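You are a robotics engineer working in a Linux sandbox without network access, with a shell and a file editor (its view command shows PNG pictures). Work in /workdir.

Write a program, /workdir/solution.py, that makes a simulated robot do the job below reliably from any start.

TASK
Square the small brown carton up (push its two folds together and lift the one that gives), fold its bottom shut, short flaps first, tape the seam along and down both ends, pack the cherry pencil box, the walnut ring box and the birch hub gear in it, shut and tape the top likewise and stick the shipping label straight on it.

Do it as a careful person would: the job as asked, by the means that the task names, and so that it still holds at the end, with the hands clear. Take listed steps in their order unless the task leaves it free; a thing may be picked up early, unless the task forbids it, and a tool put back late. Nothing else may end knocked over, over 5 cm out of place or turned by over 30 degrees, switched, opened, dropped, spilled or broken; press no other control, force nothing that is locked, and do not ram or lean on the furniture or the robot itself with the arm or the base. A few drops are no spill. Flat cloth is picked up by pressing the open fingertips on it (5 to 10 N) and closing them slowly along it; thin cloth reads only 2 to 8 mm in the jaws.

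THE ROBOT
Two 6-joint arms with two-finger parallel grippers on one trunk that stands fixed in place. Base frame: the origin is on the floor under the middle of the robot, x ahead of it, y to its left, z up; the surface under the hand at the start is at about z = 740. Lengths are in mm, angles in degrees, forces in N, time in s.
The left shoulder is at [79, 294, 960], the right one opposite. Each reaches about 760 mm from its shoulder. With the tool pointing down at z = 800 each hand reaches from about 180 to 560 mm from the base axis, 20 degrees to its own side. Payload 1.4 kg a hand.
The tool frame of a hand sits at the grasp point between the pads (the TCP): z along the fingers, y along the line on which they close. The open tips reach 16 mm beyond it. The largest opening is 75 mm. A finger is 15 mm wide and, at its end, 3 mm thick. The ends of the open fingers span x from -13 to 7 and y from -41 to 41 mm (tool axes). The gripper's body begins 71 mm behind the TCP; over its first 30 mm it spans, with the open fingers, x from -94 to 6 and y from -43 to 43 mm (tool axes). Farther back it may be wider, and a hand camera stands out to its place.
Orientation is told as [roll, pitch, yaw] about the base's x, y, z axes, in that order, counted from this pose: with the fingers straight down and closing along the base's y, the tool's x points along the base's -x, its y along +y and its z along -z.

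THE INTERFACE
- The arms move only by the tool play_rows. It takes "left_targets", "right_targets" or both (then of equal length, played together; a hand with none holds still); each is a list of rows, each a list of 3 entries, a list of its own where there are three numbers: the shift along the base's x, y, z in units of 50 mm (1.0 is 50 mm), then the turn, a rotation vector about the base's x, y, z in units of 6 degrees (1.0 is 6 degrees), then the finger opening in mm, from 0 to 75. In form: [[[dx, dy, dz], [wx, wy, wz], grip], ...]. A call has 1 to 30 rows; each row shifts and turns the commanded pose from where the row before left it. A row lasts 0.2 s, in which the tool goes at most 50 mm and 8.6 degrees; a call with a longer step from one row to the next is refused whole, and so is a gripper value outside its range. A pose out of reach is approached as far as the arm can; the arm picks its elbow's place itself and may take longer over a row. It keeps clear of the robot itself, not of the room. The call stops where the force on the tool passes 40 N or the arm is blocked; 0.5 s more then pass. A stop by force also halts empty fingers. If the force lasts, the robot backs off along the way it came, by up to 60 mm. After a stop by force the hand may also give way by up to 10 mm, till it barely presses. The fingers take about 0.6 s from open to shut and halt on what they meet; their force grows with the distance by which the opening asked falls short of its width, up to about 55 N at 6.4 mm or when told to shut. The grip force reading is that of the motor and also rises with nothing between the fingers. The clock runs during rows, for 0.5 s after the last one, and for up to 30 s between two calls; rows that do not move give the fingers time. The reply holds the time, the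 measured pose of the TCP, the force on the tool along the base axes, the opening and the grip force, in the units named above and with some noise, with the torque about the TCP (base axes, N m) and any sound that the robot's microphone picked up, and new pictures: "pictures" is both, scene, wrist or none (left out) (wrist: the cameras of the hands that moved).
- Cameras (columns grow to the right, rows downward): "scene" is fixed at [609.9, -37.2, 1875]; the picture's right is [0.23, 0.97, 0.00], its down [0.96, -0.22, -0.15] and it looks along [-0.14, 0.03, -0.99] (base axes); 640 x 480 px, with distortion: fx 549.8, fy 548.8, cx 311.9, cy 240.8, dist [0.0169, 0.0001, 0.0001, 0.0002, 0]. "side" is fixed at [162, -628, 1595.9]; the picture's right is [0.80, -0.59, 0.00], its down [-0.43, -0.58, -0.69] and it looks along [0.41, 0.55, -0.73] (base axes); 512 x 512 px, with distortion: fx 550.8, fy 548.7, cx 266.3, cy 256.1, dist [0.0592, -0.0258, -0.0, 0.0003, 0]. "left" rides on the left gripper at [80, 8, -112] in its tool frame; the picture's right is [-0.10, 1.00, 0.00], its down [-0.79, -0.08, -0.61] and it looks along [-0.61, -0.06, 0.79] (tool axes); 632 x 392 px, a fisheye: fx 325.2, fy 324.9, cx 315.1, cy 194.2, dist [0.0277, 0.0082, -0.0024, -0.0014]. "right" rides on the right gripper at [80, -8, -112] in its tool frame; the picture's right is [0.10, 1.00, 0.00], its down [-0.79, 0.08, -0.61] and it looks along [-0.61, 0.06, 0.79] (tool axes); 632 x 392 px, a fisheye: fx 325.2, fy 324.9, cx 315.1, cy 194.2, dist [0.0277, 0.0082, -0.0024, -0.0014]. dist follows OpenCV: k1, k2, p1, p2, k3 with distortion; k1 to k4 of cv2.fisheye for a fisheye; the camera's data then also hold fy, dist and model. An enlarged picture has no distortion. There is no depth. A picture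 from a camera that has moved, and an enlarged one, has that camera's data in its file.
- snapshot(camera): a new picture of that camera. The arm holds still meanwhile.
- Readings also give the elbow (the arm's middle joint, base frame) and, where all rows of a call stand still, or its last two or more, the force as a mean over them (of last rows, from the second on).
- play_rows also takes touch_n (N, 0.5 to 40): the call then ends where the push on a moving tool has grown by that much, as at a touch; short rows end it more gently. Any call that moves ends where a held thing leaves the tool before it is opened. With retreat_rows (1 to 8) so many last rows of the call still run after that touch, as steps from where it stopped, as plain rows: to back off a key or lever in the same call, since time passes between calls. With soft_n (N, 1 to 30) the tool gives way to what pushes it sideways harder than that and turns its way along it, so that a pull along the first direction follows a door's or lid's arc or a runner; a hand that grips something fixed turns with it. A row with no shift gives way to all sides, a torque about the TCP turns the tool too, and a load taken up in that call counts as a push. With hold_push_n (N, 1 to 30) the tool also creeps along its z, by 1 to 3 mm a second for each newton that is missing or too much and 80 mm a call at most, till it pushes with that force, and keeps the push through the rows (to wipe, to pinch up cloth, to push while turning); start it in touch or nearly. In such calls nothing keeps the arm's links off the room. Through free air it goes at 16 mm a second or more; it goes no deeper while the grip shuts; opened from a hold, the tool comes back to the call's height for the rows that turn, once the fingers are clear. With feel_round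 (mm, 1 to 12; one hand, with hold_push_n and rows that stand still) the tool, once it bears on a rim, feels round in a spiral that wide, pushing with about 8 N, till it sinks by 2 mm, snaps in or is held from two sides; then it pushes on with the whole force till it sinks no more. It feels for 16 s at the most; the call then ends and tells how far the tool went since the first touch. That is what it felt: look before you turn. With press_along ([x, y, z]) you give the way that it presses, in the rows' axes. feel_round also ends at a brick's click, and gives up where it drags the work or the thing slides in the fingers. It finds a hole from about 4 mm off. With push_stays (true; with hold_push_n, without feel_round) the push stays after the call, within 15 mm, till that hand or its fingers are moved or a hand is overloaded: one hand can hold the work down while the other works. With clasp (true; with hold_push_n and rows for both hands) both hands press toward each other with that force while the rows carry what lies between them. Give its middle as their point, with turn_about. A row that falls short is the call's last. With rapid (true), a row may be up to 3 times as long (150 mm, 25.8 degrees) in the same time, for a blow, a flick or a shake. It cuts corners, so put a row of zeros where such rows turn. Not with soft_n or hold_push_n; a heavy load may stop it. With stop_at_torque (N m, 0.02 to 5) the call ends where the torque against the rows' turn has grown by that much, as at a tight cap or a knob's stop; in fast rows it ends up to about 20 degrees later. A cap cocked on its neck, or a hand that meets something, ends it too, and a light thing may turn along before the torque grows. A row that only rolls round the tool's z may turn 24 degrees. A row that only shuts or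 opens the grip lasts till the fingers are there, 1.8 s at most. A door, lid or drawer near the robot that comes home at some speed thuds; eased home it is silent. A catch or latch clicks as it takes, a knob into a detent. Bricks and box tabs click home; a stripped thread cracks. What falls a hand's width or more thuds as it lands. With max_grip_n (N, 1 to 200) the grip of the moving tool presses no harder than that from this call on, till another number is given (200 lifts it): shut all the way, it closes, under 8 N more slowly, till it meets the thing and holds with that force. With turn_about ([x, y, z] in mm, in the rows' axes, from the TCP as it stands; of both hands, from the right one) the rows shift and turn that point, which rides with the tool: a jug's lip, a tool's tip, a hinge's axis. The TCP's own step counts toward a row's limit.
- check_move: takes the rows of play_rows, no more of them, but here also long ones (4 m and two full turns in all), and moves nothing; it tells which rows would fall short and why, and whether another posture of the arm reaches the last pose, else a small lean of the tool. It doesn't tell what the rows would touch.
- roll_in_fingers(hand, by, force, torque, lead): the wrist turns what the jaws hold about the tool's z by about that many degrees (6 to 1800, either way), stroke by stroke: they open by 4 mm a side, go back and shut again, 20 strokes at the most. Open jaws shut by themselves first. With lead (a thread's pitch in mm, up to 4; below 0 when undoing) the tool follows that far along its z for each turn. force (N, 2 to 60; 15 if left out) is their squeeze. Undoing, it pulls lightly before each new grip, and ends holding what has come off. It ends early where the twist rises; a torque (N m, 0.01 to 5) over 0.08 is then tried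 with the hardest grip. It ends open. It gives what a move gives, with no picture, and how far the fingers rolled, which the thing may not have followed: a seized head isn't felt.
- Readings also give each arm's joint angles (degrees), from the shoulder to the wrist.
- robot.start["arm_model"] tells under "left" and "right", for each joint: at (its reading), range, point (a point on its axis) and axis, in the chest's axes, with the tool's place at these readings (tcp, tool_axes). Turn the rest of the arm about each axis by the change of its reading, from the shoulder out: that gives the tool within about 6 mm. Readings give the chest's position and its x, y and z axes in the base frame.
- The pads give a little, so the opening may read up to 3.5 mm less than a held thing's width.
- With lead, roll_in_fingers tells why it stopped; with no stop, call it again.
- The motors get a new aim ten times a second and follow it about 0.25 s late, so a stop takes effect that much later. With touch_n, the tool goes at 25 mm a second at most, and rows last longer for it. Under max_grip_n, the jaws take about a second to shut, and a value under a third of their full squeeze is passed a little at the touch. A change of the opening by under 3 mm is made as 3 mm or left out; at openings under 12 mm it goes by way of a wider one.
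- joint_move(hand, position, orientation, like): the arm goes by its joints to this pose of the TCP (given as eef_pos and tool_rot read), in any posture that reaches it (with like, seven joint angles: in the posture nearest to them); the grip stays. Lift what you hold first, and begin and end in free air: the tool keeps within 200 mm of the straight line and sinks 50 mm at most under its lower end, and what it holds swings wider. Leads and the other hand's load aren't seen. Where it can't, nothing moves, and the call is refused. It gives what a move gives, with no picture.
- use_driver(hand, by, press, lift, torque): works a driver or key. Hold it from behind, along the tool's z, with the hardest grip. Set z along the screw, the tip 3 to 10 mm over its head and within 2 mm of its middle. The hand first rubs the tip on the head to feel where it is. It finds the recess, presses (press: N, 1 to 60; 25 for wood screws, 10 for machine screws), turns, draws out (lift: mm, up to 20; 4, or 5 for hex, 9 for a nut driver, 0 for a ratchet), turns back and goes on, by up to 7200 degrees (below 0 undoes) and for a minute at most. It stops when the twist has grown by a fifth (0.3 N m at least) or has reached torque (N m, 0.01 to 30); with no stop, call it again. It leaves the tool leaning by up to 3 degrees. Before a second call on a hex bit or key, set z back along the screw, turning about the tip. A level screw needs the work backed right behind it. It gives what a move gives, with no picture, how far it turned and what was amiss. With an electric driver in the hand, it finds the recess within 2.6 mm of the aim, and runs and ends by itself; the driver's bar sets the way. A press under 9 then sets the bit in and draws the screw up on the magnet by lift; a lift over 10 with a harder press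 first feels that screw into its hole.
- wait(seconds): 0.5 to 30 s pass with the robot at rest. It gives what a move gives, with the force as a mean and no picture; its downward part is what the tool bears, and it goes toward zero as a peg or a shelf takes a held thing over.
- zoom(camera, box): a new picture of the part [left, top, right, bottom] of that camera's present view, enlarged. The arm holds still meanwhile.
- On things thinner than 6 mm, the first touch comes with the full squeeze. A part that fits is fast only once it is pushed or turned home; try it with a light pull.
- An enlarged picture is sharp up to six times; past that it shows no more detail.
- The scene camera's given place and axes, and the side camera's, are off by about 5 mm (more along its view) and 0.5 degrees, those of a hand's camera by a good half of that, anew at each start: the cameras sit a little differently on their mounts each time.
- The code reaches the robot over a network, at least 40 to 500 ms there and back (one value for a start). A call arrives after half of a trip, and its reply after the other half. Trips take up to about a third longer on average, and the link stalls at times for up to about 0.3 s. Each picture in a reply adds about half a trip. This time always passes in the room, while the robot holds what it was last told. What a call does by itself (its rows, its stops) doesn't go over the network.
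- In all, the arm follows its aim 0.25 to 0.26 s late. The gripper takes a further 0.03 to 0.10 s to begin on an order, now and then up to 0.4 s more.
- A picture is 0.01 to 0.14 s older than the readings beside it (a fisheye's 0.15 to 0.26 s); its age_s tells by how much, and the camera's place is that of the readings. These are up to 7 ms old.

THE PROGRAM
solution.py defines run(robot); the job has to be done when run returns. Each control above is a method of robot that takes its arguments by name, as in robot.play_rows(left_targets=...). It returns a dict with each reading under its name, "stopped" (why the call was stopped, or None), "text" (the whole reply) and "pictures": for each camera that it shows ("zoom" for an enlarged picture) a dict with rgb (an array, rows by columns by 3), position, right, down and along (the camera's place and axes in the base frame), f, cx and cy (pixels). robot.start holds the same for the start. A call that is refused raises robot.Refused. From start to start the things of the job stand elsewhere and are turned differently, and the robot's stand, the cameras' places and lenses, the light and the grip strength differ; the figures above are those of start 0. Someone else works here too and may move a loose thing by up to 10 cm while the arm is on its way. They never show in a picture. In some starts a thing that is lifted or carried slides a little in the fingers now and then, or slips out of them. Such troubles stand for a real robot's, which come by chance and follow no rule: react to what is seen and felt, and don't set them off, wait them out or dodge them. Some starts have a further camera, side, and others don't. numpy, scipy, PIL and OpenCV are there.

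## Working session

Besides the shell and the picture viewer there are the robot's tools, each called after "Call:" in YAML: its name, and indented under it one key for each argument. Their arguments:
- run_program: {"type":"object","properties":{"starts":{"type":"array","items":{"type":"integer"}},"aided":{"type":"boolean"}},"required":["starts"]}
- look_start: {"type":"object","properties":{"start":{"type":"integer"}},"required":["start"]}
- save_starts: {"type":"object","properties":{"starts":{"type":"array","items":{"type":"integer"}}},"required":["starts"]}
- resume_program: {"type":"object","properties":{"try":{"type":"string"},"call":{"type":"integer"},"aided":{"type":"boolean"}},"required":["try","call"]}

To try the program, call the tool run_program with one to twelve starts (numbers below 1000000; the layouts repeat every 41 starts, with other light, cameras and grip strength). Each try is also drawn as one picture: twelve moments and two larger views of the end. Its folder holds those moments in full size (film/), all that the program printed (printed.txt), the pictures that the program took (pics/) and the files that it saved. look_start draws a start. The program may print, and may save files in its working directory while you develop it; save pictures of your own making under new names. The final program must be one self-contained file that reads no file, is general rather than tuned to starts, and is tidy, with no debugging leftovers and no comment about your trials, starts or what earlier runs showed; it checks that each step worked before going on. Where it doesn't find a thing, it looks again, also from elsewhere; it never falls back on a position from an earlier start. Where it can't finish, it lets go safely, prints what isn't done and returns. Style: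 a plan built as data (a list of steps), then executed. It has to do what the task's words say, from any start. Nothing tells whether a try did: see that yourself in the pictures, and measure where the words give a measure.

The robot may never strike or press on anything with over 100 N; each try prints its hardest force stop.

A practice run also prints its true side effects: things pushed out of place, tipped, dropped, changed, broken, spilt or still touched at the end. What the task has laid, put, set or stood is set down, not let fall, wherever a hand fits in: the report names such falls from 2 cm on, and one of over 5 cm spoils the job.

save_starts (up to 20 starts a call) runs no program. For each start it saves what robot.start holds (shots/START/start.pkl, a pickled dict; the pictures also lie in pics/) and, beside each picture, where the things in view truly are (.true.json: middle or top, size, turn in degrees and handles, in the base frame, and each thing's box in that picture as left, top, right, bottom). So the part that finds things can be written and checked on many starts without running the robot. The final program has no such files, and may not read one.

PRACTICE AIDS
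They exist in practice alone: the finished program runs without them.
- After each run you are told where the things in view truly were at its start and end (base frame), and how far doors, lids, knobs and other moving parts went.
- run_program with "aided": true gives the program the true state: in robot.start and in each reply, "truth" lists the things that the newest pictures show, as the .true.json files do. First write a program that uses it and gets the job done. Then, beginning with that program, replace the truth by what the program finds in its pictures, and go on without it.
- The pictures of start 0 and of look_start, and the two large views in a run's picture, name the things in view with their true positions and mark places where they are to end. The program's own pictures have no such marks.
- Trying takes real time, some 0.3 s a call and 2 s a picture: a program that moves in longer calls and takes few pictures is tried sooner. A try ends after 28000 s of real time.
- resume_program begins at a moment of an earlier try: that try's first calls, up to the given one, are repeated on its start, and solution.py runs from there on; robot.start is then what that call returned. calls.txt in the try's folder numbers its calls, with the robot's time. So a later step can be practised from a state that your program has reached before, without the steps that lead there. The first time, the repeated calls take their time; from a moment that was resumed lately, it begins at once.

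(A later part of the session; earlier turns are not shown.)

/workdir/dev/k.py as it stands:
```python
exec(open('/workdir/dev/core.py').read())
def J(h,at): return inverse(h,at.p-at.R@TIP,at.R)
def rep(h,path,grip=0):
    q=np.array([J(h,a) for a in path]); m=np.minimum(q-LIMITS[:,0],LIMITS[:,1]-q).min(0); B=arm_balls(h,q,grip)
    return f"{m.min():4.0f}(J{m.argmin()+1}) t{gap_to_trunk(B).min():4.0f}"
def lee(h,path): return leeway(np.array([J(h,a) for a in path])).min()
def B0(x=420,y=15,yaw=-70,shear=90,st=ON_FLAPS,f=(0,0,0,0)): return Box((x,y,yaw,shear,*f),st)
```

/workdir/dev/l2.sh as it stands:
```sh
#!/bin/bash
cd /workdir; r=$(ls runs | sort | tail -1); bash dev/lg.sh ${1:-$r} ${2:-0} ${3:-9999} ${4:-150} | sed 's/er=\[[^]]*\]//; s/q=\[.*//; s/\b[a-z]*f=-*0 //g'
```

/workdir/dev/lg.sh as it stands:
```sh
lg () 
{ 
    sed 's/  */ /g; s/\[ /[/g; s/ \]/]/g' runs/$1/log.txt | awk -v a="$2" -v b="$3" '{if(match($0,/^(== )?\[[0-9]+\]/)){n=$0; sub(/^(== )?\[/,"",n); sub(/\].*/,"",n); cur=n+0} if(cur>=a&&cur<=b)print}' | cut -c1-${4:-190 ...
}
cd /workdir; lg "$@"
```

```bash
cd /workdir; bash dev/l2.sh 091_start1 66 135 170; echo; sed -n '/^ *10[5-9] /p' runs/091_start1/calls.txt | cut -c1-400
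```

```text
== [72] 4 open the flat carton t=127.6
[78] fit True [303.8 1.4 -96 2 0 0 0 0] d=[-0.9 0.3 -0.2 0] cnt=[[120, 120], [143, 111], [141, 115]] |s|=3.2 err [-3.4 0.9 -0.5] 0.0
 C [315.0, 75.0, 742.0] yaw -96.0 tilt 0 bw=178 lw=2 rw=2
[81] pressed t=141.1
 l p=[314.4 145.7 753.7] e=[2.3 -0.4 3.7]  F=[0 0 10] w=0.0 
 r p=[298.2 -143.6 753.7] e=[0.6 0.3 3.7]  F=[2.6 0.2 15.1] w=0.0 
[82] slid t=144.2
 l p=[407.2 143.7 752.2] e=[4.5 -1.3 2.2]  F=[-7.6 1.8 9.6] w=0.0 
 r p=[403.3 -152.5 754.9] e=[-13.9 -7.5 4.9]  F=[-8.7 -1.6 13.7] w=0.0 
[83] more t=145.2
 l p=[411.5 144.5 752.9] e=[13.3 -1.9 2.9]  F=[1.9 -0.1 6.2] w=0.0 
 r p=[424.5 -147.2 755.3] e=[-6.7 -9.7 5.3]  F=[-7.8 -3.4 12.3] w=0.0 
[84] more t=146.1
 l p=[409.2 143.9 755.3] e=[19.7 -3 5.3]  F=[3.4 0.2 5.5] w=0.0 
 r p=[425.6 -144.9 755.7] e=[1.6 -9.7 5.7]  F=[1.8 -2.5 8.4] w=0.0 
[92] fit True [414.9 0.9 -90.2 2 0 0 0 0] d=[4.9 0.9 -0.2 0] cnt=[[238, 202], [41, 41], [35, 35]] |s|=0.6 err [-2.8 0.8 -0.5] -0.2
 C [418.0, 75.0, 742.0] yaw -90.0 tilt 0 bw=178 lw=2 rw=2
[98] fit True [414.9 1 -90.2 2 0 0 0 0] d=[-0 0.1 0 0] cnt=[[214, 196], [81, 75], [98, 85]] |s|=1.2 err [-2.9 0.9 -0.5] -0.2
 C [418.0, 75.0, 742.0] yaw -90.0 tilt 0 bw=178 lw=2 rw=2
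[103] fit True [414.9 1.2 -90.2 2 0 0 0 0] d=[0 0.3 0 0] cnt=[[204, 186], [89, 89], [81, 71]] |s|=1.7 err [-2.9 1.2 -0.5] -0.2
 C [418.0, 75.0, 742.0] yaw -90.0 tilt 0 bw=178 lw=2 rw=2
touch left -1.3922156940930108
touch right -1.8359954034499424
[107] pushed t=176.1
 l p=[413.6 199.3 741.7] e=[0.5 1.1 0.8]  F=[2.7 8.6 18.6] w=0.0 
 r p=[415.9 -182.7 743.9] e=[1.5 -7.9 -1.1]  F=[-4.8 -16.2 1.5] w=0.0 
 [108] >> ['stopped in row 9 (right hand): the arm was blocked; the commanded pose is now the measured one']
Could not open the flat carton: the move was cut short: stopped in row 9 (right hand): the arm was blocked; the commanded pose is now the measured one.
[118] fit True [415.9 12.4 -89.9 2.6 0 0 0 0] d=[1 11.1 0.3 0.6] cnt=[[241, 204]] |s|=0.2 err [-3.2 1.3 -0.5] 0.1
 C [419.0, 86.0, 742.0] yaw -90.0 tilt 0 bw=178 lw=2 rw=2
[124] fit True [416 12.2 -89.9 2.6 0 0 0 0] d=[0.1 -0.1 -0 0] cnt=[[210, 192], [84, 76], [91, 84]] |s|=1.6 err [-3.1 1.2 -0.5] 0.1
 C [419.0, 86.0, 742.0] yaw -90.0 tilt 0 bw=178 lw=2 rw=2
[129] fit True [416.1 12.4 -89.9 2.6 0 0 0 0] d=[0.1 0.2 -0 0] cnt=[[202, 184], [91, 91], [73, 70]] |s|=1.8 err [-3 1.3 -0.5] 0.1
 C [419.0, 86.0, 742.0] yaw -90.0 tilt 0 bw=178 lw=2 rw=2
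touch left -6.9836529161431145
touch right -1.4072155615754127
[133] pushed t=212.7
 l p=[413 203.1 746.1] e=[-0.3 -1 1.1]  F=[2.9 9.1 18.1] w=0.0 
 r p=[416.2 -177.9 742.8] e=[-0.1 -14.3 -2.2]  F=[-5 -19.4 2.5] w=0.0 
 [134] >> ['stopped in row 8 (right hand): the arm was blocked (hand on something outside); the commanded pose is now the measured one']
Could not open the flat carton: the move was cut short: stopped in row 8 (right hand): the arm was blocked (hand on something outside); the commanded pose is now the meas

105 172.9 s play_rows
106 174.2 s wait
107 176.1 s play_rows
108 178.4 s play_rows
109 179.6 s play_rows
```

```bash
cd /workdir; cat src/g_flaps.py src/h_tape.py
```

```text
# ----------------------------------------------------------------------------- the flaps

def pinching_short_flap(box, flap, angle=0, force=0):
    """The right hand's hold on either short flap."""
    hinge, crease, inward = box.crease(flap)
    along = cos(angle) * Z + sin(angle) * inward
    lean = np.interp(box.yaw, (-100, WORK_YAW), (35, 26 - 2.5 * SIDE[flap])) + 6 * (box.stance == UPRIGHT)
    return At(hinge + 6 * crease + 48 * along, aim(tan(lean) * crease - along, -crease), None,
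              -force * Z, force / 4 * (0.28 - 0.19 * sin(angle)) * np.cross(Z, inward))


def pinch(job, hand, pose, **spread):
    """Takes a flap between the fingers; pose gives the grasp for the carton as it is found."""
    job.approach(lambda box: {hand: backed(pose(box), 65, 50)}, **spread)
    job.move(15, **{hand: [backed(pose(job.box), 50), pose(job.box)]})
    job.move(rows=4, **{hand: At(grip=0)})
    job.rig.show('pinch', [hand])
    if job.arms[hand].width < 1.2:
        job.move(20, **{hand: [At(grip=40), backed(pose(job.box), 65)]})
        raise Fault('the fingers missed the flap')


def let_go(job, hand, back=85, grip=30):
    job.move(rows=3, **{hand: At(grip=grip, push=STILL)})
    job.move(20, **{hand: backed(job.arms[hand].goal, back)})


def take_short_flap(job, flap):
    """Pinches a short flap and carries the carton by it to its place of work."""
    job.park(LEFT)
    pinch(job, RIGHT, lambda box: pinching_short_flap(box, flap, box[flap]), shear=3, right=5)
    start, job.box = job.box, job.box.but(x=job.spot[0], y=job.spot[1], yaw=WORK_YAW)
    lift = (start.stance == ON_FLAPS) * 6
    job.move(10, 3, right=[raised(pinching_short_flap(box, flap, -lift), 2 * lift + 1) for box in (start, job.box)])
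    job.rig.seen()
    job.move(6, 3, right=pinching_short_flap(job.box, flap))


def shift_box(job):
    """Brings the open carton to its place of work, unless it is there."""
    if job.box[RIGHT] < 35 and (np.abs(job.box.numbers[:3] - (*job.spot, WORK_YAW - 2)) > (20, 22, 7)).any():
        take_short_flap(job, RIGHT)
        let_go(job, RIGHT)
        job.find_box(RIGHT, free=[RIGHT], shear=3, right=5)


def crease_short_flap(job, flap):
    """Breaks a short flap's stiff crease by bending it in the fingers."""
    take_short_flap(job, flap)
    job.move(8, 4, right=[pinching_short_flap(job.box, flap, a, force) for a, force in ((8, 2), (20, 4), (36, 4), (51, 4))])
    job.rig.seen()
    job.move(8, 6, right=[pinching_short_flap(job.box, flap, a, force) for a, force in ((40, 2.5), (28, 1), (22, 0))])
    let_go(job, RIGHT)
    job.box = job.box.but(**{flap: 24})


def on_flap(box, flap, angle, radius, R, force=0, along=0):
    """The shut fingertips on the outside of a flap that is folded by this angle."""
    hinge, crease, inward = box.crease(flap)
    way, outside = sin(angle) * inward + cos(angle) * Z, sin(angle) * Z - cos(angle) * inward
    thick = BOARD / 2 + np.abs(outside @ R) @ vec(7.5, 3, 0)
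    return At(hinge + along * crease + radius * way + thick * outside, R, 0, -force * outside)


def on_short_flap(box, hand, angle, force=0, radius=None):
    inward = box.crease(hand)[2]
    if hand == LEFT:
        lean, tilt = np.interp(angle, (0, 60, 90, 120, 150), (25, 35, 35, 28, 15)), np.interp(angle, (0, 45, 120), (20, 12, 4))
        along, camera = 0, -inward
    else:
        lean, tilt = np.interp(angle, (0, 60, 90), (12, 20, 28)), np.interp(angle, (0, 45, 90), (35, 28, 27))
        along, camera = np.interp(angle, (45, 90), (0, 10)), -inward - tan(np.interp(angle, (0, 90), (38, 60))) * box.w
    return on_flap(box, hand, angle, radius or np.interp(angle, (30, 90), (68, 59 + 3 * SIDE[hand])),
                   aim(tan(lean) * inward + tan(tilt) * box.w - Z, camera), force, along)


def fold_short_flaps(job):
    """Pushes both short flaps in; the left is bent so far that it stays, the right hand keeps the right one down."""
    def pushing(angle, force=0, radius=None):
        return {hand: on_short_flap(job.box, hand, min(angle, end), force, radius)
                for hand, end in ((LEFT, 180), (RIGHT, 92))}

    if job.box[FAR] > 18:
        return
    start = min(job.box[LEFT], job.box[RIGHT])
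    job.approach(lambda box: dict(reversed(pushing(start - 25, 0, 125).items())), shear=3, left=5, right=5)
    job.move(15, **together(pushing(start - 28, 0, 72), pushing(start - 12)))
    job.move(8, **together(*(pushing(a, np.interp(a - start, (0, 25), (0.5, 4.2))) for a in np.linspace(start, 92, 6))))
    job.rig.show('92'); job.rig.seen()
    job.move(8, **together(*(pushing(a, 4) for a in (110, 130, 156))))
    job.rig.show('156'); job.rig.seen()
    job.move(10, **together(pushing(130, 3), pushing(110, 2.5), pushing(92, 2.5)))
    job.move(15, left=[on_short_flap(job.box, LEFT, 60), on_short_flap(job.box, LEFT, 25, 0, 130)])
    job.box = job.box.but(left=88, right=90)


def pinching_far_flap(box, angle=0, effort=0):
    along = cos(angle) * Z - sin(angle) * box.w
    return At(box.crease(FAR)[0] - 87 * box.u + 48 * along, aim(tan(64) * box.u - along, -along), None,
              -3.5 * effort * Z, effort * (0.37 - 0.16 * sin(angle)) * box.u)


def on_near_flap(box, angle, force=0, radius=None):
    R = aim(tan(np.interp(angle, (0, 90), (33, 40))) * box.w - tan(np.interp(angle, (0, 90), (18, 28))) * box.u - Z, -box.w)
    return on_flap(box, NEAR, angle, radius or np.interp(angle, (50, 90), (63, 60)), R, force, np.interp(angle, (40, 90), (0, 15)))


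def on_far_flap(box, angle, force=0, radius=None, grip=26):
    """The left hand's farther finger on the far flap; at the end the nearer one is on the near flap."""
    at = on_flap(box, FAR, angle, radius or np.interp(angle, (40, 90), (66, 62)), aim(tan(38) * box.u - Z, -box.u), force, -30)
    return At(at.p - (grip / 2 + np.interp(angle, (60, 90), (3, 1.5))) * box.w, at.R, grip, at.push)


def against_each_other(box, angle, force, skew=0):
    """The right hand pushes the near flap and the left, which holds the far one, pushes back;
    by a skew they slide the two long walls past each other."""
    at, hold = on_near_flap(box, angle, force), pinching_far_flap(box, np.interp(angle, (35, 62), (63, 44)), 1)
    return {RIGHT: At(at.p + skew * box.u, at.R, 0, at.push),
            LEFT: At(hold.p - skew / 2 * box.u, hold.R, None, hold.push[:3] - at.push[:3] * LEVEL,
                     hold.push[3:] - np.cross(at.p - hold.p, at.push[:3]) * Z / 1000)}


def trap_short_flaps(job):
    """The left hand bends the far flap over the short ones, which frees the right hand."""
    pinch(job, LEFT, lambda box: pinching_far_flap(box, box[FAR]), shear=3, far=4)
    box = job.box
    if box[FAR] < 18:
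        job.move(8, 4, left=[pinching_far_flap(box, a, m) for a, m in ((10, 0.4), (20, 0.7), (32, 0.9), (44, 1))])
        job.move(10, right=raised(job.right.goal, 12))
        job.move(right=on_flap(box, RIGHT, 15, 110, on_short_flap(box, RIGHT, 15).R, along=-20))
    job.move(8, 4, left=pinching_far_flap(box, 63, 1))
    job.rig.show('far'); job.rig.seen()
    job.box = box.but(far=62, right=88)


def fold_near_flap(job):
    """Unless the carton is square, a short flap's corner jams the near flap: so it is trued up first."""
    start, skew = max(job.box[NEAR], 0), 0
    job.go(right=on_near_flap(job.box, start - 20, 0, 125))
    box = job.find_box(RIGHT, x=6, y=6, yaw=3, shear=3, near=4, far=6)
    job.move(15, right=on_near_flap(box, start - 14, 0, 66))
    job.move(8, rows=2, **together(against_each_other(box, start, 1), against_each_other(box, start + 2, 3.5)))
    for _ in range(4 * (box.stance == ON_FLAPS)):
        if abs(job.box.shear - 90) < 1:
            break
        skew += np.clip(4 * (90 - job.box.shear), -10, 10)
        job.move(4, rows=3, **against_each_other(box, start + 2, 3.5, skew))
        job.rig.show(f'skew {skew}', [])
        job.find_box(RIGHT, x=6, y=6, yaw=3, shear=3, near=6, far=4)
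    for angles in np.split(np.linspace(start + 10, 93, 8), (2, 4)):
        job.move(8, **together(*(against_each_other(box, a, np.interp(a - start, (2, 30), (3.5, 7)), skew * (93 - a) / 93) for a in angles)))
        job.rig.show(f'near {angles[-1]}'); job.rig.seen()
        if norm(job.right.now.p - job.right.goal.p) > 25:
            raise Fault('the near flap does not give')


def hold_long_flaps(job):
    """The left hand leaves the far flap, pushes it shut from outside and ends with a finger on either long flap."""
    job.move(rows=3, right=At(on_near_flap(job.box, 90).p, push=-15 * Z), left=At(push=job.left.push * 0.7))
    job.move(8, left=pinching_far_flap(job.box, 30, 0.15))
    let_go(job, LEFT, 70)
    job.box = job.box.but(near=90, right=90, left=90, far=30)
    job.go(left=on_far_flap(job.box, 0, 0, 135))
    box = job.find_box(LEFT, states=({}, {NEAR: 15}), shear=2, far=10, near=4)
    if box[NEAR] < 70:
        raise Fault('the near flap is not shut')
    job.move(rows=3, right=At(on_near_flap(box, 90).p, push=-15 * Z))
    job.move(15, left=[on_far_flap(box, box[FAR] - 22, 0, 100), on_far_flap(box, box[FAR] - 16)])
    for angles in np.split(np.linspace(box[FAR], 88, 6), 2):
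        job.move(8, left=[on_far_flap(box, a, np.interp(a - box[FAR], (0, 20), (1, 6))) for a in angles])
        job.rig.show(f'far {angles[-1]}'); job.rig.seen()
    job.move(rows=5, left=on_far_flap(box, 90, 19), right=At(push=-4 * Z))
    job.move(15, right=backed(job.right.goal, 60))
    job.box = box.but(far=90)
    box = job.find_box(RIGHT, states=({}, {NEAR: 45}, {FAR: 45}), shear=2, far=3, near=3)
    job.rig.show('held')
    if min(box[NEAR], box[FAR]) < 75:
        raise Fault('the left hand does not hold both long flaps')

# ----------------------------------------------------------------------------- the tape gun

ROLLER, ROLLER_RADIUS = vec(141.5, -50.5, 31), 12.0
FOR_TURNING = [Hold(RIGHT, GUN, (x, -17.5, 8), tool(0, lean), worth=worth) for x, lean, worth in
               ((-60, 32, 25), (-55, 16, 15), (-48, 0, 8), (-45, -12, 4))]
FOR_TAPING = Hold(RIGHT, GUN, (-47, -17.5, 9), aim(tan(15) * X - Z, X))


def place_for_gun(job, hold):
    """The place nearest to the gun's own where the right hand can leave it by this hold and take it for taping."""
    home, others = job.taken[GUN][0], job.blocks(GUN)
    places = [shift + a * Z + home for shift in grid(165, 15) for a in range(0, 91, 6)]

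    def cost(place):
        return norm((place - home) * LEVEL + (turn(place[2] * Z) - turn(home[2] * Z)) @ GUN.middle) + (place - home)[2] / 4

    for place in sorted(places, key=cost):
        if min(h.ease(job, place, []) for h in (FOR_TAPING, hold)) > 3:
            balls = GUN.cover(place)
            if (min(block.gap(balls) for block in others) > 15 and job.margin(balls[:, :3]).min() > 10
                    and min(h.ease(job, place, others) for h in (FOR_TAPING, hold)) > 3):
                return place
    raise Fault('there is no room to turn the tape gun')


def turn_gun(job):
    """Turns the gun on the table, since the wrist cannot roll far enough to take it for taping as it lies."""
    if FOR_TAPING.ease(job, job.places[GUN], job.blocks(GUN)) < 3:
        hold = pick(job, *FOR_TURNING)
        put(job, hold, place_for_gun(job, hold))
        job.park(RIGHT)


def return_gun(job):
    home = job.taken[GUN][0]
    if norm(job.places[GUN] - home) > 20:
        ease = [min(hold.ease(job, home, job.blocks(GUN)), 0) for hold in FOR_TURNING]
        put(job, pick(job, *(hold for hold, e in zip(FOR_TURNING, ease) if e > max(ease) - 4)), home)
        job.park(RIGHT)


def take_gun(job):
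    job.park(RIGHT)
    job.right.point = pick(job, FOR_TAPING).in_hand(ROLLER)


def rolling(box, along, up, lean=0, push=None):
    """The gun hanging over the seam with its roller here, its handle leaning toward the left end."""
    down = sin(lean) * box.u - cos(lean) * Z
    return At(box.at(along, 0, up), aim(-box.w, down) @ FOR_TAPING.R, None, push)


def press_roller(job, at):
    """Presses the roller on, and learns from where it comes to rest how far off it was believed to be."""
    arm, way = job.right, unit(at.push[:3])
    job.move(rows=4, right=at)
    job.rig.rest()
    beyond = (arm.now.p - at.p) @ way
    print('   beyond', beyond, arm.now.p - at.p)
    if abs(beyond) > 22:
        raise Fault('the roller does not bear on the carton')
    arm.point = arm.point - beyond * way @ arm.now.R


def on_far_edge(box, up=0, push=STILL):
    return At(box.at(-92, 60, 5 + up), aim(tan(52) * box.u - tan(36) * box.w - Z, -box.u), 0, push)


WALL, TOP = LENGTH / 2 + BOARD + ROLLER_RADIUS, BOARD / 2 + ROLLER_RADIUS


def roll(job, speed, *poses):
    job.move(speed, right=[rolling(job.box, *pose) for pose in poses])


def tape_right_end(job):
    box, u = job.box, job.box.u
    job.go(right=rolling(box, WALL + 35, 45, 0, STILL))
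    roll(job, 15, (WALL + 22, 0), (WALL + 18, -50))
    job.rig.settle(RIGHT)
    roll(job, 5, (WALL + 2, -50))
    press_roller(job, rolling(box, WALL, -50, 0, -5.5 * u))
    roll(job, 6, (WALL, -48), (WALL, -7)); job.see('wall')
    job.move(rows=2, right=At(push=STILL))
    roll(job, 5, (WALL + 1, 6), (WALL - 7, TOP + 2), (WALL - 21, TOP + 2)); job.where('over')
    press_roller(job, rolling(box, WALL - 21, TOP, 0, -7 * Z))
    roll(job, 8, (WALL - 23, TOP), (45, TOP, 0, -9 * Z)); job.see('top')


def tape_left_end(job):
    box, u = job.box, job.box.u
    job.move(rows=3, left=At(push=STILL))
    job.move(15, left=[raised(job.left.goal, 25), on_far_edge(box, 25)])
    job.move(6, left=on_far_edge(box))
    job.move(rows=4, left=on_far_edge(box, 0, -20 * Z)); job.rig.show('edge'); job.rig.seen()
    roll(job, 10, (-30, TOP, 25, -7 * Z), (22 - WALL, TOP, 50, -6 * Z)); job.see('end',-90)
    job.move(rows=2, right=At(push=STILL))
    roll(job, 5, (7 - WALL, TOP + 2, 55), (-WALL - 3, 5, 55), (-WALL - 2, -9, 55)); job.where('round')
    press_roller(job, rolling(box, -WALL, -9, 55, 5.5 * u)); job.see('left',-110)
    job.rig.seen()
    roll(job, 6, (-WALL, -11, 55), (-WALL, -50, 55)); job.see('down',-110)
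    roll(job, 6, (-WALL, -52, 42, 4 * u)); job.where('42')
    roll(job, 6, (-WALL - 3, -53, 33, 2 * u)); job.where('33')
    roll(job, 6, (-WALL - 12, -53, 22, STILL)); job.where('22')
    roll(job, 12, (-WALL - 35, -45, 15), (-WALL - 35, 0, 15)); job.rig.seen()


def lay_gun_down(job):
    job.move(rows=3, left=At(push=STILL))
    job.move(left=backed(job.left.goal, 70))
    job.box = job.box.but(**dict.fromkeys(NUMBERS[4:], 90))
    job.park(LEFT)
    put(job, FOR_TAPING, job.taken[GUN][-1])
    job.park(RIGHT)
    job.find_box(free=HANDS, shear=2)
```

```bash
cd /workdir; cat dev/st.py; for s in 5 35 25; do echo "#### $s"; grep -n -A8 "pushed t=" runs/091_start$s/log.txt | cut -c1-190 | head -24; done
```

```text
# load a logged state offline: job = state(run, call)
exec(open('/workdir/dev/k.py').read())
_h=open('/workdir/dev/harness.py').read(); exec(_h[_h.index('THINGS ='):_h.index('class DevRig')])
class FR: Refused=RuntimeError
def state(run,n):
    st=load_states(run); n=max(k for k in st if k<=n); d=_dec(pickle.loads(st[n])); FR.start=pickle.load(open(f'/workdir/shots/0/start.pkl','rb'))
    r=Rig(FR); r.arms=d['arms']; r.left,r.right=r.arms[LEFT],r.arms[RIGHT]; j=Job(r); j.__dict__.update(d['mem'].get('job',{})); return j
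#### 5
45:[134] pushed t=241.8
46-    l p=[434.4 154 742.2] e=[0.6 0.5 1.1] er=[0.1 0 -0] F=[0.2 4.4 14.1] w=0.0 q=[ 8 47 98 29 60 10]
47-    r p=[439.6 -220.4 749.1] e=[5.3 -1.2 4.1] er=[0.1 -0.9 0.2] F=[-3.5 -14.8 0] w=0.0 q=[12 48 91 42 90 12]
48-[135] up t=248.4
49-    l p=[434.7 153.8 741.8] e=[0.9 0.3 0.6] er=[0 -0.2 -0] F=[1.3 6.8 17.6] w=0.0 q=[ 8 47 98 29 60 10]
50-    r p=[436.7 -87.4 884.3] e=[2.6 0.7 11.9] er=[0.2 -1.3 0.3] F=[3.4 -0.8 2.7] w=0.0 q=[22 40 74 59 75 23]
51-    C [437.0, 40.0, 743.0] yaw -89.0 tilt 0 bbf=0 fbf=0 lbf=0 rbf=0 btf=0 ltf=0 rtf=0 bw=94 lw=86 rw=86
52-[143] fit True [432.1 -25.5 -90.2 30.8 0.7 0.3 0.2 0.8] d=[-1.9 0.9 -0.3 4.8] cnt=[[231, 203], [97, 61], [83, 70]] |s|=1.3 err [-2.6 -2.1 -0.5] -0.2
53-    C [435.0, 41.0, 742.0] yaw -90.0 tilt 0 fbf=0 lbf=0 rbf=0 ftf=0 ltf=0 rtf=0 bw=150 lw=30 rw=30
#### 35
55:[186] pushed t=308.0
56-    l p=[432.9 103.4 738.8] e=[0.7 0.5 1] er=[-0.2 0.4 0.1] F=[2.9 4.9 17] w=0.0 q=[14 51 92 29 61 16]
57-    r p=[433.2 -272.5 744.1] e=[-0.6 -1.9 -0.9] er=[0.3 0.7 0.2] F=[-0.3 -14.8 -1.3] w=0.0 q=[ 4 45 95 40 90  4]
58-[187] up t=314.4
59-    l p=[432.7 103 738.6] e=[0.5 0.1 0.9] er=[0.3 -0.1 -0.1] F=[0.5 7.7 18.8] w=0.0 q=[14 51 92 29 61 16]
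60-    r p=[437 -138.3 882.6] e=[2.9 0.3 10.2] er=[-0.1 -0.8 0] F=[4.7 -2.3 1.6] w=0.0 q=[15 35 82 58 74 16]
61-    C [438.0, -10.0, 743.0] yaw -90.0 tilt 0 bbf=0 fbf=0 lbf=0 rbf=0 ftf=0 ltf=0 rtf=-0 bw=94 lw=86 rw=86
62-[195] fit True [434.1 -75.1 -89.9 29.7 -0.2 0 -0 -0.2] d=[-0.2 1.9 0.2 3.7] cnt=[[117, 115], [95, 45], [84, 84]] |s|=1.8 err [-3 -1.9 -0.5] 0.1
63-    C [437.0, -8.0, 742.0] yaw -90.0 tilt 0 bbf=0 fbf=0 lbf=0 rbf=0 ftf=0 ltf=0 rtf=-0 bw=150 lw=30 rw=30
#### 25
34:[99] pushed t=194.5
35-    l p=[407.9 176.4 740.9] e=[0.2 -1.4 0.9] er=[-0.1 0.3 0] F=[2.4 5.8 18] w=0.0 q=[  6  45 104  28  60   7]
36-    r p=[407 -203.3 743.8] e=[-1.4 -7.9 -1.2] er=[-0.7 0.5 0.3] F=[-3.4 -17.3 0.5] w=0.0 q=[15 42 99 38 90 15]
37-   [100] >> ['stopped in row 8 (right hand): the arm was blocked; the commanded pose is now the measured one']
38-Could not open the flat carton: the move was cut short: stopped in row 8 (right hand): the arm was blocked; the commanded pose is now the measured one.
39-[110] fit True [412.4 -11.1 -89.9 2 0 0 0 0] d=[2.6 8.3 0.6 0] cnt=[[234, 197]] |s|=0.2 err [-3.8 -0.2 -0.5] 0.1
40-    C [416.0, 64.0, 742.0] yaw -90.0 tilt 0 bbf=0 fbf=0 lbf=0 rbf=0 rtf=0 bw=178 lw=2 rw=2
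41-[116] fit True [412.4 -11 -89.9 2 0 0 0 0] d=[0 0.1 -0 0] cnt=[[212, 194], [78, 71], [97, 91]] |s|=1.3 err [-3.8 -0 -0.5] 0.1
42-    C [416.0, 64.0, 742.0] yaw -90.0 tilt 0 bbf=0 fbf=0 lbf=0 rbf=0 ltf=0 rtf=0 bw=178 lw=2 rw=2
--
47:[125] pushed t=237.6
48-    l p=[410.2 184.4 741.2] e=[0.4 -0.4 0.7] er=[0.2 0.1 -0.1] F=[2.7 7.2 18.8] w=0.0 q=[  5  45 104  28  60   6]
49-    r p=[411.9 -194.8 740.8] e=[-0.9 -8 -4.2] er=[-1.4 0.4 0.3] F=[-5.6 -18.5 1.5] w=0.0 q=[16 43 97 39 90 16]
50-   [126] >> ['stopped in row 8 (right hand): the arm was blocked; the commanded pose is now the measured one']
51-Could not open the flat carton: the move was cut short: stopped in row 8 (right hand): the arm was blocked; the commanded pose is now the measured one.
52-[136] fit True [414.3 -3.3 -89.1 1.7 0 0 0 0] d=[1.9 7.5 0.7 -0.3] cnt=[[241, 204]] |s|=0.2 err [-3.9 -0.4 -0.5] -0.1
53-    C [417.0, 72.0, 742.0] yaw -89.0 tilt 0 bbf=0 fbf=0 lbf=0 rbf=0 rtf=0 bw=178 lw=2 rw=2
54-[142] fit True [414.4 -3.1 -89.1 1.7 0 0 0 0] d=[0.2 0.2 -0 0] cnt=[[220, 202], [75, 69], [102, 93]] |s|=1.3 err [-3.7 -0.1 -0.5] -0.1
55-    C [417.0, 72.0, 742.0] yaw -89.0 tilt 0 bbf=0 fbf=0 lbf=0 rbf=0 ltf=0 rtf=0 bw=178 lw=2 rw=2
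--
60:[151] pushed t=281.2
61-    l p=[411.3 189.6 741.2] e=[0 -0.2 0.8] er=[0.6 0.1 -0.2] F=[1 9.5 19.9] w=0.0 q=[  4  45 104  28  60   6]
62-    r p=[417.8 -190.2 743.1] e=[0.6 -11 -1.9] er=[-2.1 0.3 0.2] F=[-4.4 -18.3 0.7] w=0.0 q=[17 45 95 40 90 16]
63-   [152] >> ['stopped in row 8 (right hand): the arm was blocked; the commanded pose is now the measured one']
```

```bash
cd /workdir; bash dev/l2.sh 091_start35 215 430 150 | grep -v "^ [lr] p=" | head -150
```

```text
[219] fit True [419.9 6.6 -74.5 26.4 1.1 -0.7 0.1 -5.5] d=[0.2 -2.1 0.2 -0.3] cnt=[[182, 167], [65, 64], [70, 69]] |s|=2.3 err [-1.7 0 0.5] 0.5
 C [370.0, 62.0, 866.0] yaw -75.0 tilt 90 bbf=-7 btf=-1 ltf=-1 rtf=1 bw=154 lw=26 rw=26
[221] squeezed t=366.8
 C [361.0, -17.0, 867.0] yaw -113.0 tilt 90 bbf=-5 lbf=7 btf=4 ftf=1 ltf=-1 rtf=1 bw=45 lw=135 rw=135
[228] fit True [416.6 12.2 -99.2 93.4 2.3 -1.4 1.5 -7.1] d=[-3.2 5.6 -1.1 -2.6] cnt=[[232, 225], [80, 77], [71, 44]] |s|=2.4 err [-2.5 1.1 0.5] 0.8
 C [343.0, 19.0, 866.0] yaw -100.0 tilt 90 bbf=-7 fbf=1 lbf=2 btf=1 ltf=-1 rtf=1 bw=86 lw=94 rw=94
== [228] 7 crease the right short flap t=None
[233] fit True [416.5 12 -99.3 93.8 2.6 -0.8 1.5 -7.1] d=[-0.1 -0.2 -0 0.4] cnt=[[171, 159], [90, 84]] |s|=0.8 err [-2.6 0.4 0.5] 0.7
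 C [343.0, 19.0, 866.0] yaw -100.0 tilt 90 bbf=-7 fbf=1 lbf=2 btf=1 ftf=1 rtf=1 bw=86 lw=94 rw=94
[235] pinch t=384.9
 C [376.0, -132.0, 887.0] yaw -31.0 tilt 98 bbf=-7 fbf=1 lbf=1 rbf=-6 btf=1 ftf=1 rtf=1 bw=94 lw=86 rw=86
 C [371.0, -121.0, 882.0] yaw -33.0 tilt 94 bbf=-7 fbf=1 lbf=1 rbf=53 btf=9 ftf=1 rtf=1 bw=98 lw=82 rw=82
== [243] 8 crease the left short flap t=399.7
[247] fit True [413.2 -85.7 -29.9 81.4 3.4 22.5 0.9 -7.1] d=[-18.8 -30.7 9.1 -12.4] cnt=[[264, 231], [66, 51]] |s|=4.3 err [-2.2 0.3 0.5] 0.1
 C [368.0, -146.0, 866.0] yaw -30.0 tilt 90 bbf=-7 fbf=1 lbf=1 rbf=23 btf=1 ftf=1 ltf=-1 bw=99 lw=81 rw=81
[251] fit True [413.5 -85.5 -29.7 81 4.1 22.2 0.7 -6.9] d=[0.3 0.2 0.1 -0.4] cnt=[[275, 245], [90, 74]] |s|=0.9 err [-2.1 0.7 0.5] 0.3
 C [368.0, -146.0, 866.0] yaw -30.0 tilt 90 bbf=-7 fbf=1 lbf=1 rbf=23 btf=1 ftf=1 ltf=-1 bw=99 lw=81 rw=81
[253] pinch t=411.4
 C [374.0, -104.0, 877.0] yaw -39.0 tilt 90 bbf=-7 fbf=1 lbf=-6 rbf=23 btf=1 ftf=1 ltf=-1 bw=99 lw=81 rw=81
 C [373.0, -106.0, 866.0] yaw -39.0 tilt 90 bbf=-7 fbf=-6 lbf=50 rbf=23 btf=2 ftf=1 ltf=-1 bw=98 lw=82 rw=82
== [261] 9 turn the tape gun for the taping t=423.4
[265] tape gun True [578.2 -555.4 8.8] d=[-1.1 -0.4 0.5] cnt=[[24, 24], [92, 92]] |s|=1.9 true [579.0, -555.0, 769.0] 8.0
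[269] tape gun True [578.1 -554.6 8.2] d=[-0.1 0.8 -0.6] cnt=[[24, 24], [98, 91]] |s|=0.5 true [579.0, -555.0, 769.0] 8.0
[272] grip t=444.3
== [280] 10 fold the bottom shut, short flaps first, and take the tape gun t=460.1
[286] fit True [423.8 -56.5 -41.7 83.8 22.7 24.9 -1.2 -7.1] d=[-8.2 -1.5 -2.7 2.8] cnt=[[166, 150], [129, 105], [129, 122]] |s|=1.8 err [-1.9 0.1 0.5]
 C [369.0, -108.0, 866.0] yaw -42.0 tilt 90 bbf=-7 fbf=-2 lbf=22 rbf=23 ftf=1 ltf=-1 rtf=1 bw=96 lw=84 rw=84
[288] 92 t=476.0
 C [375.0, -112.0, 866.0] yaw -42.0 tilt 90 bbf=-11 fbf=-2 lbf=89 rbf=98 ltf=-1 rtf=1 bw=93 lw=87 rw=87
[290] 156 t=478.7
 C [372.0, -107.0, 866.0] yaw -43.0 tilt 90 bbf=-11 fbf=-1 lbf=166 rbf=97 ltf=-1 rtf=1 bw=93 lw=87 rw=87
[297] fit True [423.9 -51.8 -42.1 87.2 88.3 90 -0.9 -11.6] d=[0.1 4.6 -0.4 3.4] cnt=[[171, 164], [141, 121]] |s|=2.5 err [-3.1 -0.1 0.5] -0.1
 C [373.0, -106.0, 866.0] yaw -42.0 tilt 90 bbf=-11 fbf=-1 lbf=95 rbf=96 btf=2 rtf=1 bw=93 lw=87 rw=87
[299] pinch t=491.7
[303] far t=499.9
 C [378.0, -108.0, 866.0] yaw -42.0 tilt 90 bbf=63 fbf=-2 lbf=88 rbf=89 btf=2 ltf=-1 bw=91 lw=89 rw=89
[308] fit True [427.3 -51.7 -41.5 89.1 88.4 88 -0.9 62.4] d=[3.5 0.1 0.7 1.9] cnt=[[155, 144], [128, 115]] |s|=1.9 err [-2.2 -0.3 0.5] 0.5
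 C [378.0, -108.0, 866.0] yaw -42.0 tilt 90 bbf=63 fbf=-1 lbf=88 rbf=88 btf=2 ltf=-1 bw=91 lw=89 rw=89
[311] near 21.857142857142858 t=509.3
 C [379.0, -108.0, 866.0] yaw -41.0 tilt 90 bbf=64 fbf=22 lbf=88 rbf=88 btf=2 ltf=-1 bw=91 lw=89 rw=89
[313] near 45.57142857142857 t=510.9
 C [379.0, -109.0, 866.0] yaw -41.0 tilt 90 bbf=57 fbf=47 lbf=88 rbf=88 btf=2 ltf=-1 bw=91 lw=89 rw=89
[315] near 93.0 t=513.2
 C [379.0, -110.0, 866.0] yaw -41.0 tilt 90 bbf=45 fbf=90 lbf=90 rbf=90 ftf=1 ltf=-1 bw=91 lw=89 rw=89
[324] fit True [425.3 -55.3 -41.2 89.7 90 90 88.7 31.3] d=[-2 -3.6 0.3 0.6] cnt=[[156, 141], [67, 67]] |s|=0.8 err [-2.3 -0.7 0.5] -0.2
 C [377.0, -112.0, 866.0] yaw -41.0 tilt 90 bbf=30 fbf=90 lbf=90 rbf=90 btf=-1 ftf=3 rtf=1 bw=91 lw=89 rw=89
[327] far 53.95312706200379 t=529.3
 C [376.0, -114.0, 866.0] yaw -41.0 tilt 90 bbf=60 fbf=90 lbf=90 rbf=90 btf=-2 ftf=4 rtf=1 bw=91 lw=89 rw=89
[329] far 88.0 t=531.2
 C [376.0, -114.0, 866.0] yaw -41.0 tilt 90 bbf=90 fbf=90 lbf=90 rbf=90 btf=-2 ftf=4 ltf=-1 bw=91 lw=89 rw=89
[335] fit True [427.9 -56.7 -40.6 88.8 90 89.9 90.2 89.8] d=[2.6 -1.4 0.5 -0.9] cnt=[[113, 73], [141, 139]] |s|=1.6 err [-1.1 -1.8 0.5] 0.4
 C [378.0, -112.0, 866.0] yaw -41.0 tilt 90 bbf=90 fbf=90 lbf=90 rbf=90 btf=-1 ftf=3 ltf=-1 bw=91 lw=89 rw=89
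[335] held t=None
[340] tape gun True [547.6 -567.4 32.3] d=[-0.5 2.2 0.1] cnt=[[15, 15], [87, 87]] |s|=1.6 true [550.0, -567.0, 769.0] 32.0
[350] tape gun True [548.1 -566.7 32.5] d=[0.5 0.7 0.2] cnt=[[16, 16], [94, 88]] |s|=0.4 true [550.0, -567.0, 769.0] 32.0
[358] grip t=574.5
== [359] 11 tape the bottom's seam along and down both ends t=576.9
 [369] >> ['heard: rip']
 beyond 0.24900350252268777 [-0.5 -0.2 -0.9]
 [371] >> ['heard: rip']
[372] wall [125.1 -1.7 -6.3] er [-0.4 0 -0.3] F [6 1.1 -7.5]
[376] over [103.6 -2.1 14.9] er [0 0.1 -0] F [4.6 2.5 -1.9]
 [377] >> ['heard: rip']
 beyond 4.243422373906469 [-1.8 -3.8 -4.2]
 [379] >> ['heard: rip']
[380] top [62.5 1.3 14.7] er [0.6 -2.8 -1.2] F [3.4 3.1 7.3]
[385] edge t=618.2
 C [380.0, -110.0, 866.0] yaw -41.0 tilt 90 bbf=90 fbf=90 lbf=90 rbf=90 btf=1 ftf=1 ltf=-1 bw=90 lw=90
 [387] >> ['heard: rip, rip, rip']
[388] end [-96.6 -1.7 14.9] er [-0.4 -0.7 0.1] F [2.5 -2.9 0.4]
[392] round [-125.7 -0.5 -9] er [0.6 1 -0.3] F [-0.9 0.4 -2.3]
 [393] >> ['heard: rip']
 beyond 1.521649296088359 [0.7 -1.5 1.5]
[394] left [-125 -0.7 -7.5] er [0.4 0.7 -0.3] F [-7.4 0.3 -4.1]
 C [380.0, -110.0, 866.0] yaw -41.0 tilt 90 bbf=90 fbf=90 lbf=90 rbf=90 btf=1 ftf=1 ltf=-1 bw=90 lw=90
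 [397] >> ['heard: rip']
[398] down [-126.3 0.9 -46.5] er [0.4 0.3 0.2] F [-6 -0.5 -1.4]
[401] 42 [-92.7 -17 -41.7] er [-1.8 -4.8 -3.3] F [-3.7 3.2 -4.7]
[403] 33 [-107 -8.1 -46.7] er [-0.6 -2.9 -2] F [-1.6 2.9 -5.4]
[405] 22 [-138 -1.3 -47.9] er [0.1 0.3 0.4] F [-1 0.5 -6.5]
 [406] >> ['heard: snap']
 C [460.0, -100.0, 867.0] yaw -16.0 tilt 90 bbf=90 fbf=90 lbf=90 rbf=90 btf=3 ltf=-1 bw=90 lw=90 rw=90
== [407] 12 lay the tape gun down t=None
[420] fit True [476.7 -27.2 -15.7 89.4 89.9 89.9 90 90] d=[48.8 29.5 24.9 0.6] cnt=[[240, 210]] |s|=0.6 err [-2.8 0.4 0.5] 0.3
 C [458.0, -101.0, 866.0] yaw -16.0 tilt 90 bbf=90 fbf=90 lbf=90 rbf=90 ftf=2 bw=90 lw=90 rw=90
== [420] 13 turn the carton over t=None
Could not turn the carton over: the right arm cannot reach there.
== GAVE UP
```

```bash
cd /workdir; grep -E "^\[[0-9]+\] (edge|end|round|left|down|42|33|22) |heard: snap" -A1 runs/091_start5/log.txt | grep -v "^--" | cut -c1-200; grep -A3 "edge t=" runs/091_start35/log.txt | cut -c1-200; ls runs/091_start35 | grep -E "^v(39|40)"; tail -30 runs/091_start5/log.txt | cut -c1-200
```

```text
[322] edge t=569.3
    l p=[414.9 45.9 923.8] e=[1.2 -1.5 1.8] er=[-0.3 -0.2 -0.3] F=[-0.9 0 20.3] w=0.0 q=[ 20  13 117   8  49   9]
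[325] end [-105.2 -2.7 15.5] er [-0.1 -0.2 0.4] F [4.2 -2.4 0.5]
[329] round [-130.5 0.1 -10] er [0.8 1 0.2] F [0.8 -0.2 -1.1]
   [330] >> ['heard: rip']
[331] left [-125 -2.7 -7.1] er [-0.5 -0.9 0.2] F [-6.1 -0.4 -4.1]
    C [390.0, -115.0, 866.0] yaw -42.0 tilt 90 bbf=90 fbf=90 lbf=90 rbf=90 btf=-1 ltf=-1 bw=90 lw=90 rw=90
[335] down [-125.8 0.1 -46.2] er [0.4 -0.1 0.4] F [-5.1 -1.2 -0.8]
[338] 42 [-124.8 -0.3 -45] er [0.8 -0.1 -0.1] F [-5.9 3.1 -4.3]
   [339] >> ['heard: snap']
[340] 33 [-127.4 0.5 -47.4] er [0.7 -0.5 0.2] F [-4 4.7 -3.8]
[342] 22 [-142.9 -0.9 -50.9] er [0.3 0.4 0.8] F [-1.5 2.3 -5.5]
    C [390.0, -115.0, 866.0] yaw -42.0 tilt 90 bbf=90 fbf=90 lbf=90 rbf=90 btf=-0 ltf=-1 bw=90 lw=90 rw=90
[373] down t=655.1
    l p=[409.2 131.9 853.9] e=[-1.2 1.9 -1] er=[0.5 0.5 0] F=[-1.8 7 1.4] w=0.0 q=[  7  28 108  32  46  16]
[396] down t=690.1
    l p=[409.2 132.3 835.1] e=[-1.5 2.2 2.2] er=[-0.1 -0.2 0.1] F=[-2.9 7.5 6.1] w=0.0 q=[  9  16 137 -13  53  15]
[436] down t=748.5
    l p=[465.1 -55.9 763.4] e=[-0.4 0.3 3.7] er=[0.3 0 0.1] F=[-0.7 0.8 4.2] w=54.0 q=[ 40  47  93   4  76 -43]
[479] down t=817.0
    l p=[463.2 -26.4 773.8] e=[-0.1 -0.9 -0.1] er=[0.4 -0 -0.1] F=[0.9 -0.5 1.7] w=51.2 q=[ 43  49  81  27  92 -41]
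[514] down t=873.6
    l p=[408.9 -68.1 771.4] e=[-2.1 0.4 1.2] er=[-0.2 0.4 -0.4] F=[0.5 -0.4 2.2] w=47.2 q=[ 39  51  82  26  59 -32]
[638] edge t=1077.6
    l p=[406 50.1 851.2] e=[0.6 -2.6 2.2] er=[-0.5 -0 -0.6] F=[-1.8 -0.2 20.4] w=0.0 q=[ 20  20 129 -13  51  12]
[641] end [-100 -3.2 14] er [-0.1 -0.5 -0.1] F [2.5 -2.8 1.4]
[645] round [-128 1.4 -9.7] er [0.7 1 -0.3] F [-0.4 0.2 -0.9]
   [646] >> ['heard: rip']
[647] left [-125 0.6 -8.7] er [-0.1 -0.1 0.4] F [-9.4 0.7 -3.3]
    C [490.0, 9.0, 792.0] yaw -40.0 tilt 90 bbf=90 fbf=90 lbf=90 btf=90 ftf=90 ltf=91 rtf=90 bw=90 lw=90
[651] down [-125.9 1.3 -47.6] er [1.3 0.9 -0.7] F [-7.3 -0.4 -2]
   [653] >> ['heard: snap, rip, snap, rip']
[654] 42 [-124.6 2.8 -49.3] er [0.8 0.4 -0.2] F [-5.7 3.9 -5.7]
   [655] >> ['heard: snap']
[656] 33 [-127.3 3.2 -49.2] er [1 0.3 0] F [-4.2 3.6 -5]
[658] 22 [-139.4 3.3 -50.5] er [0.8 0.5 -0] F [-2.2 4.2 -4.6]
    C [490.0, 9.0, 792.0] yaw -40.0 tilt 90 bbf=90 fbf=90 lbf=90 btf=90 ftf=90 ltf=91 rtf=90 bw=90 lw=90
[385] edge t=618.2
    l p=[398.2 48.9 921.2] e=[1.1 0.2 -0.8] er=[0.1 0.1 0.3] F=[1.9 -2.2 19.5] w=0.0 q=[ 20  10 121   6  50  11]
    r p=[475.4 -95.4 931.8] e=[13.3 -9.4 1.3] er=[-1.3 -2.5 -1.2] F=[4.3 -1.2 5.9] w=21.8 q=[ 14   0 104   4  56 -10]
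    C [380.0, -110.0, 866.0] yaw -41.0 tilt 90 bbf=90 fbf=90 lbf=90 rbf=90 btf=1 ftf=1 ltf=-1 bw=90 lw=90
v395_left.pkl
v395_left.png
v399_down.pkl
v399_down.png
== [660] 19 lay the tape gun down t=None
[673] fit True [437.5 -52.5 -40.1 89.8 90 90 89.7 89.6] d=[0.9 0.1 0.2 0.2] cnt=[[203, 177]] |s|=0.4 err [-3 -3.1 1.5] -0.1
    C [490.0, 9.0, 792.0] yaw -40.0 tilt 90 bbf=90 btf=90 ftf=90 ltf=91 rtf=90 bw=90 lw=90 rw=90
== [673] 20 put the tape gun back t=None
[677] tape gun True [414.5 -563.5 28.9] d=[1.1 0.1 0.2] cnt=[[57, 52], [87, 84]] |s|=0.7 true [420.0, -560.0, 769.0] 28.0
[681] tape gun True [414.5 -562.9 28.9] d=[-0 0.6 -0] cnt=[[42, 36], [93, 80]] |s|=0.5 true [420.0, -560.0, 769.0] 28.0
[684] grip t=1158.5
    r p=[371.8 -608.6 749.2] e=[1.5 -1.5 1.2] er=[-0 -0 0] F=[2 -4.5 -0.1] w=21.8 q=[-52  46  94  35  58 -80]
== [692] 21 stick the label on t=1173.2
[694] fit True [437.6 -52.5 -40.1 89.9 90 90 89.4 89.3] d=[0 -0 0 0] cnt=[[203, 177]] |s|=0.3 err [-3 -3.1 1.5] -0.1
    C [490.0, 9.0, 792.0] yaw -40.0 tilt 90 bbf=90 btf=90 ftf=90 ltf=91 rtf=90 bw=90 lw=90 rw=90
[698] label True [504.1 -382.2 23.4] d=[-2.4 0.2 0.3] cnt=[[55, 55], [56, 56]] |s|=1.3 true [509.0, -378.0, 815.0] -66.0
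[704] label True [504.2 -382.1 23.4] d=[0.1 0.1 -0] cnt=[[58, 58], [73, 73]] |s|=0.2 true [509.0, -378.0, 815.0] -66.0
[711] label t=1204.2
    r p=[494.3 -391.6 943.8] e=[6.6 -2.3 -1.2] er=[0.2 -0.9 -0.4] F=[0.1 -0.4 -3] w=0.0 q=[ -9   1 123  10 110  61]
    C [490.0, 9.0, 792.0] yaw -40.0 tilt 90 bbf=90 rbf=90 btf=90 ftf=90 ltf=91 rtf=90 bw=90 rw=90
Could not stick the label on: the fingers missed the label.
[725] fit True [437.4 -52.4 -40.2 89.9 89.7 89 84.4 86.7] d=[-0.1 0.1 -0 0.1] cnt=[[195, 179], [140, 123], [157, 137]] |s|=1.3 err [-3.1 -3 1.5] -0.2
    C [490.0, 9.0, 792.0] yaw -40.0 tilt 90 bbf=90 btf=90 ftf=90 ltf=91 rtf=90 bw=90 lw=90 rw=90
[727] fit True [437.4 -52.4 -40.1 89.8 89.7 89 84.5 86.6] d=[-0 0 0 -0.2] cnt=[[196, 179]] |s|=0.2 err [-3.1 -3.1 1.5] -0.1
    C [490.0, 9.0, 792.0] yaw -40.0 tilt 90 bbf=90 btf=90 ftf=90 ltf=91 rtf=90 bw=90 lw=90 rw=90
[731] label False [504.2 -382.1 23.4] d=[0 0 0] cnt=[[61, 18], [41, 20]] |s|=0.1 true [410.0, -374.0, 814.0] -23.0
Could not stick the label on: the label is not to be seen.
[744] fit True [437.5 -52.4 -40.2 90.1 89 88.4 87 86.6] d=[0.1 -0.1 -0.1 0.3] cnt=[[203, 177], [141, 125], [168, 103]] |s|=1.2 err [-3.2 -2.9 1.5] -0.2
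    C [490.0, 9.0, 792.0] yaw -40.0 tilt 90 bbf=90 btf=90 ftf=90 ltf=91 rtf=90 bw=90 lw=90 rw=90
[746] fit True [437.5 -52.4 -40.1 89.8 89 88.3 87 86.5] d=[-0 0 0.1 -0.3] cnt=[[202, 177]] |s|=0.2 err [-3.1 -3 1.5] -0.1
    C [490.0, 9.0, 792.0] yaw -40.0 tilt 90 bbf=90 btf=90 ftf=90 ltf=91 rtf=90 bw=90 lw=90 rw=90
[750] label False [504.2 -382.1 23.4] d=[0 0 0] cnt=[[62, 19], [44, 21]] |s|=0.1 true [413.0, -367.0, 816.0] -29.0
Could not stick the label on: the label is not to be seen.
== GAVE UP
```

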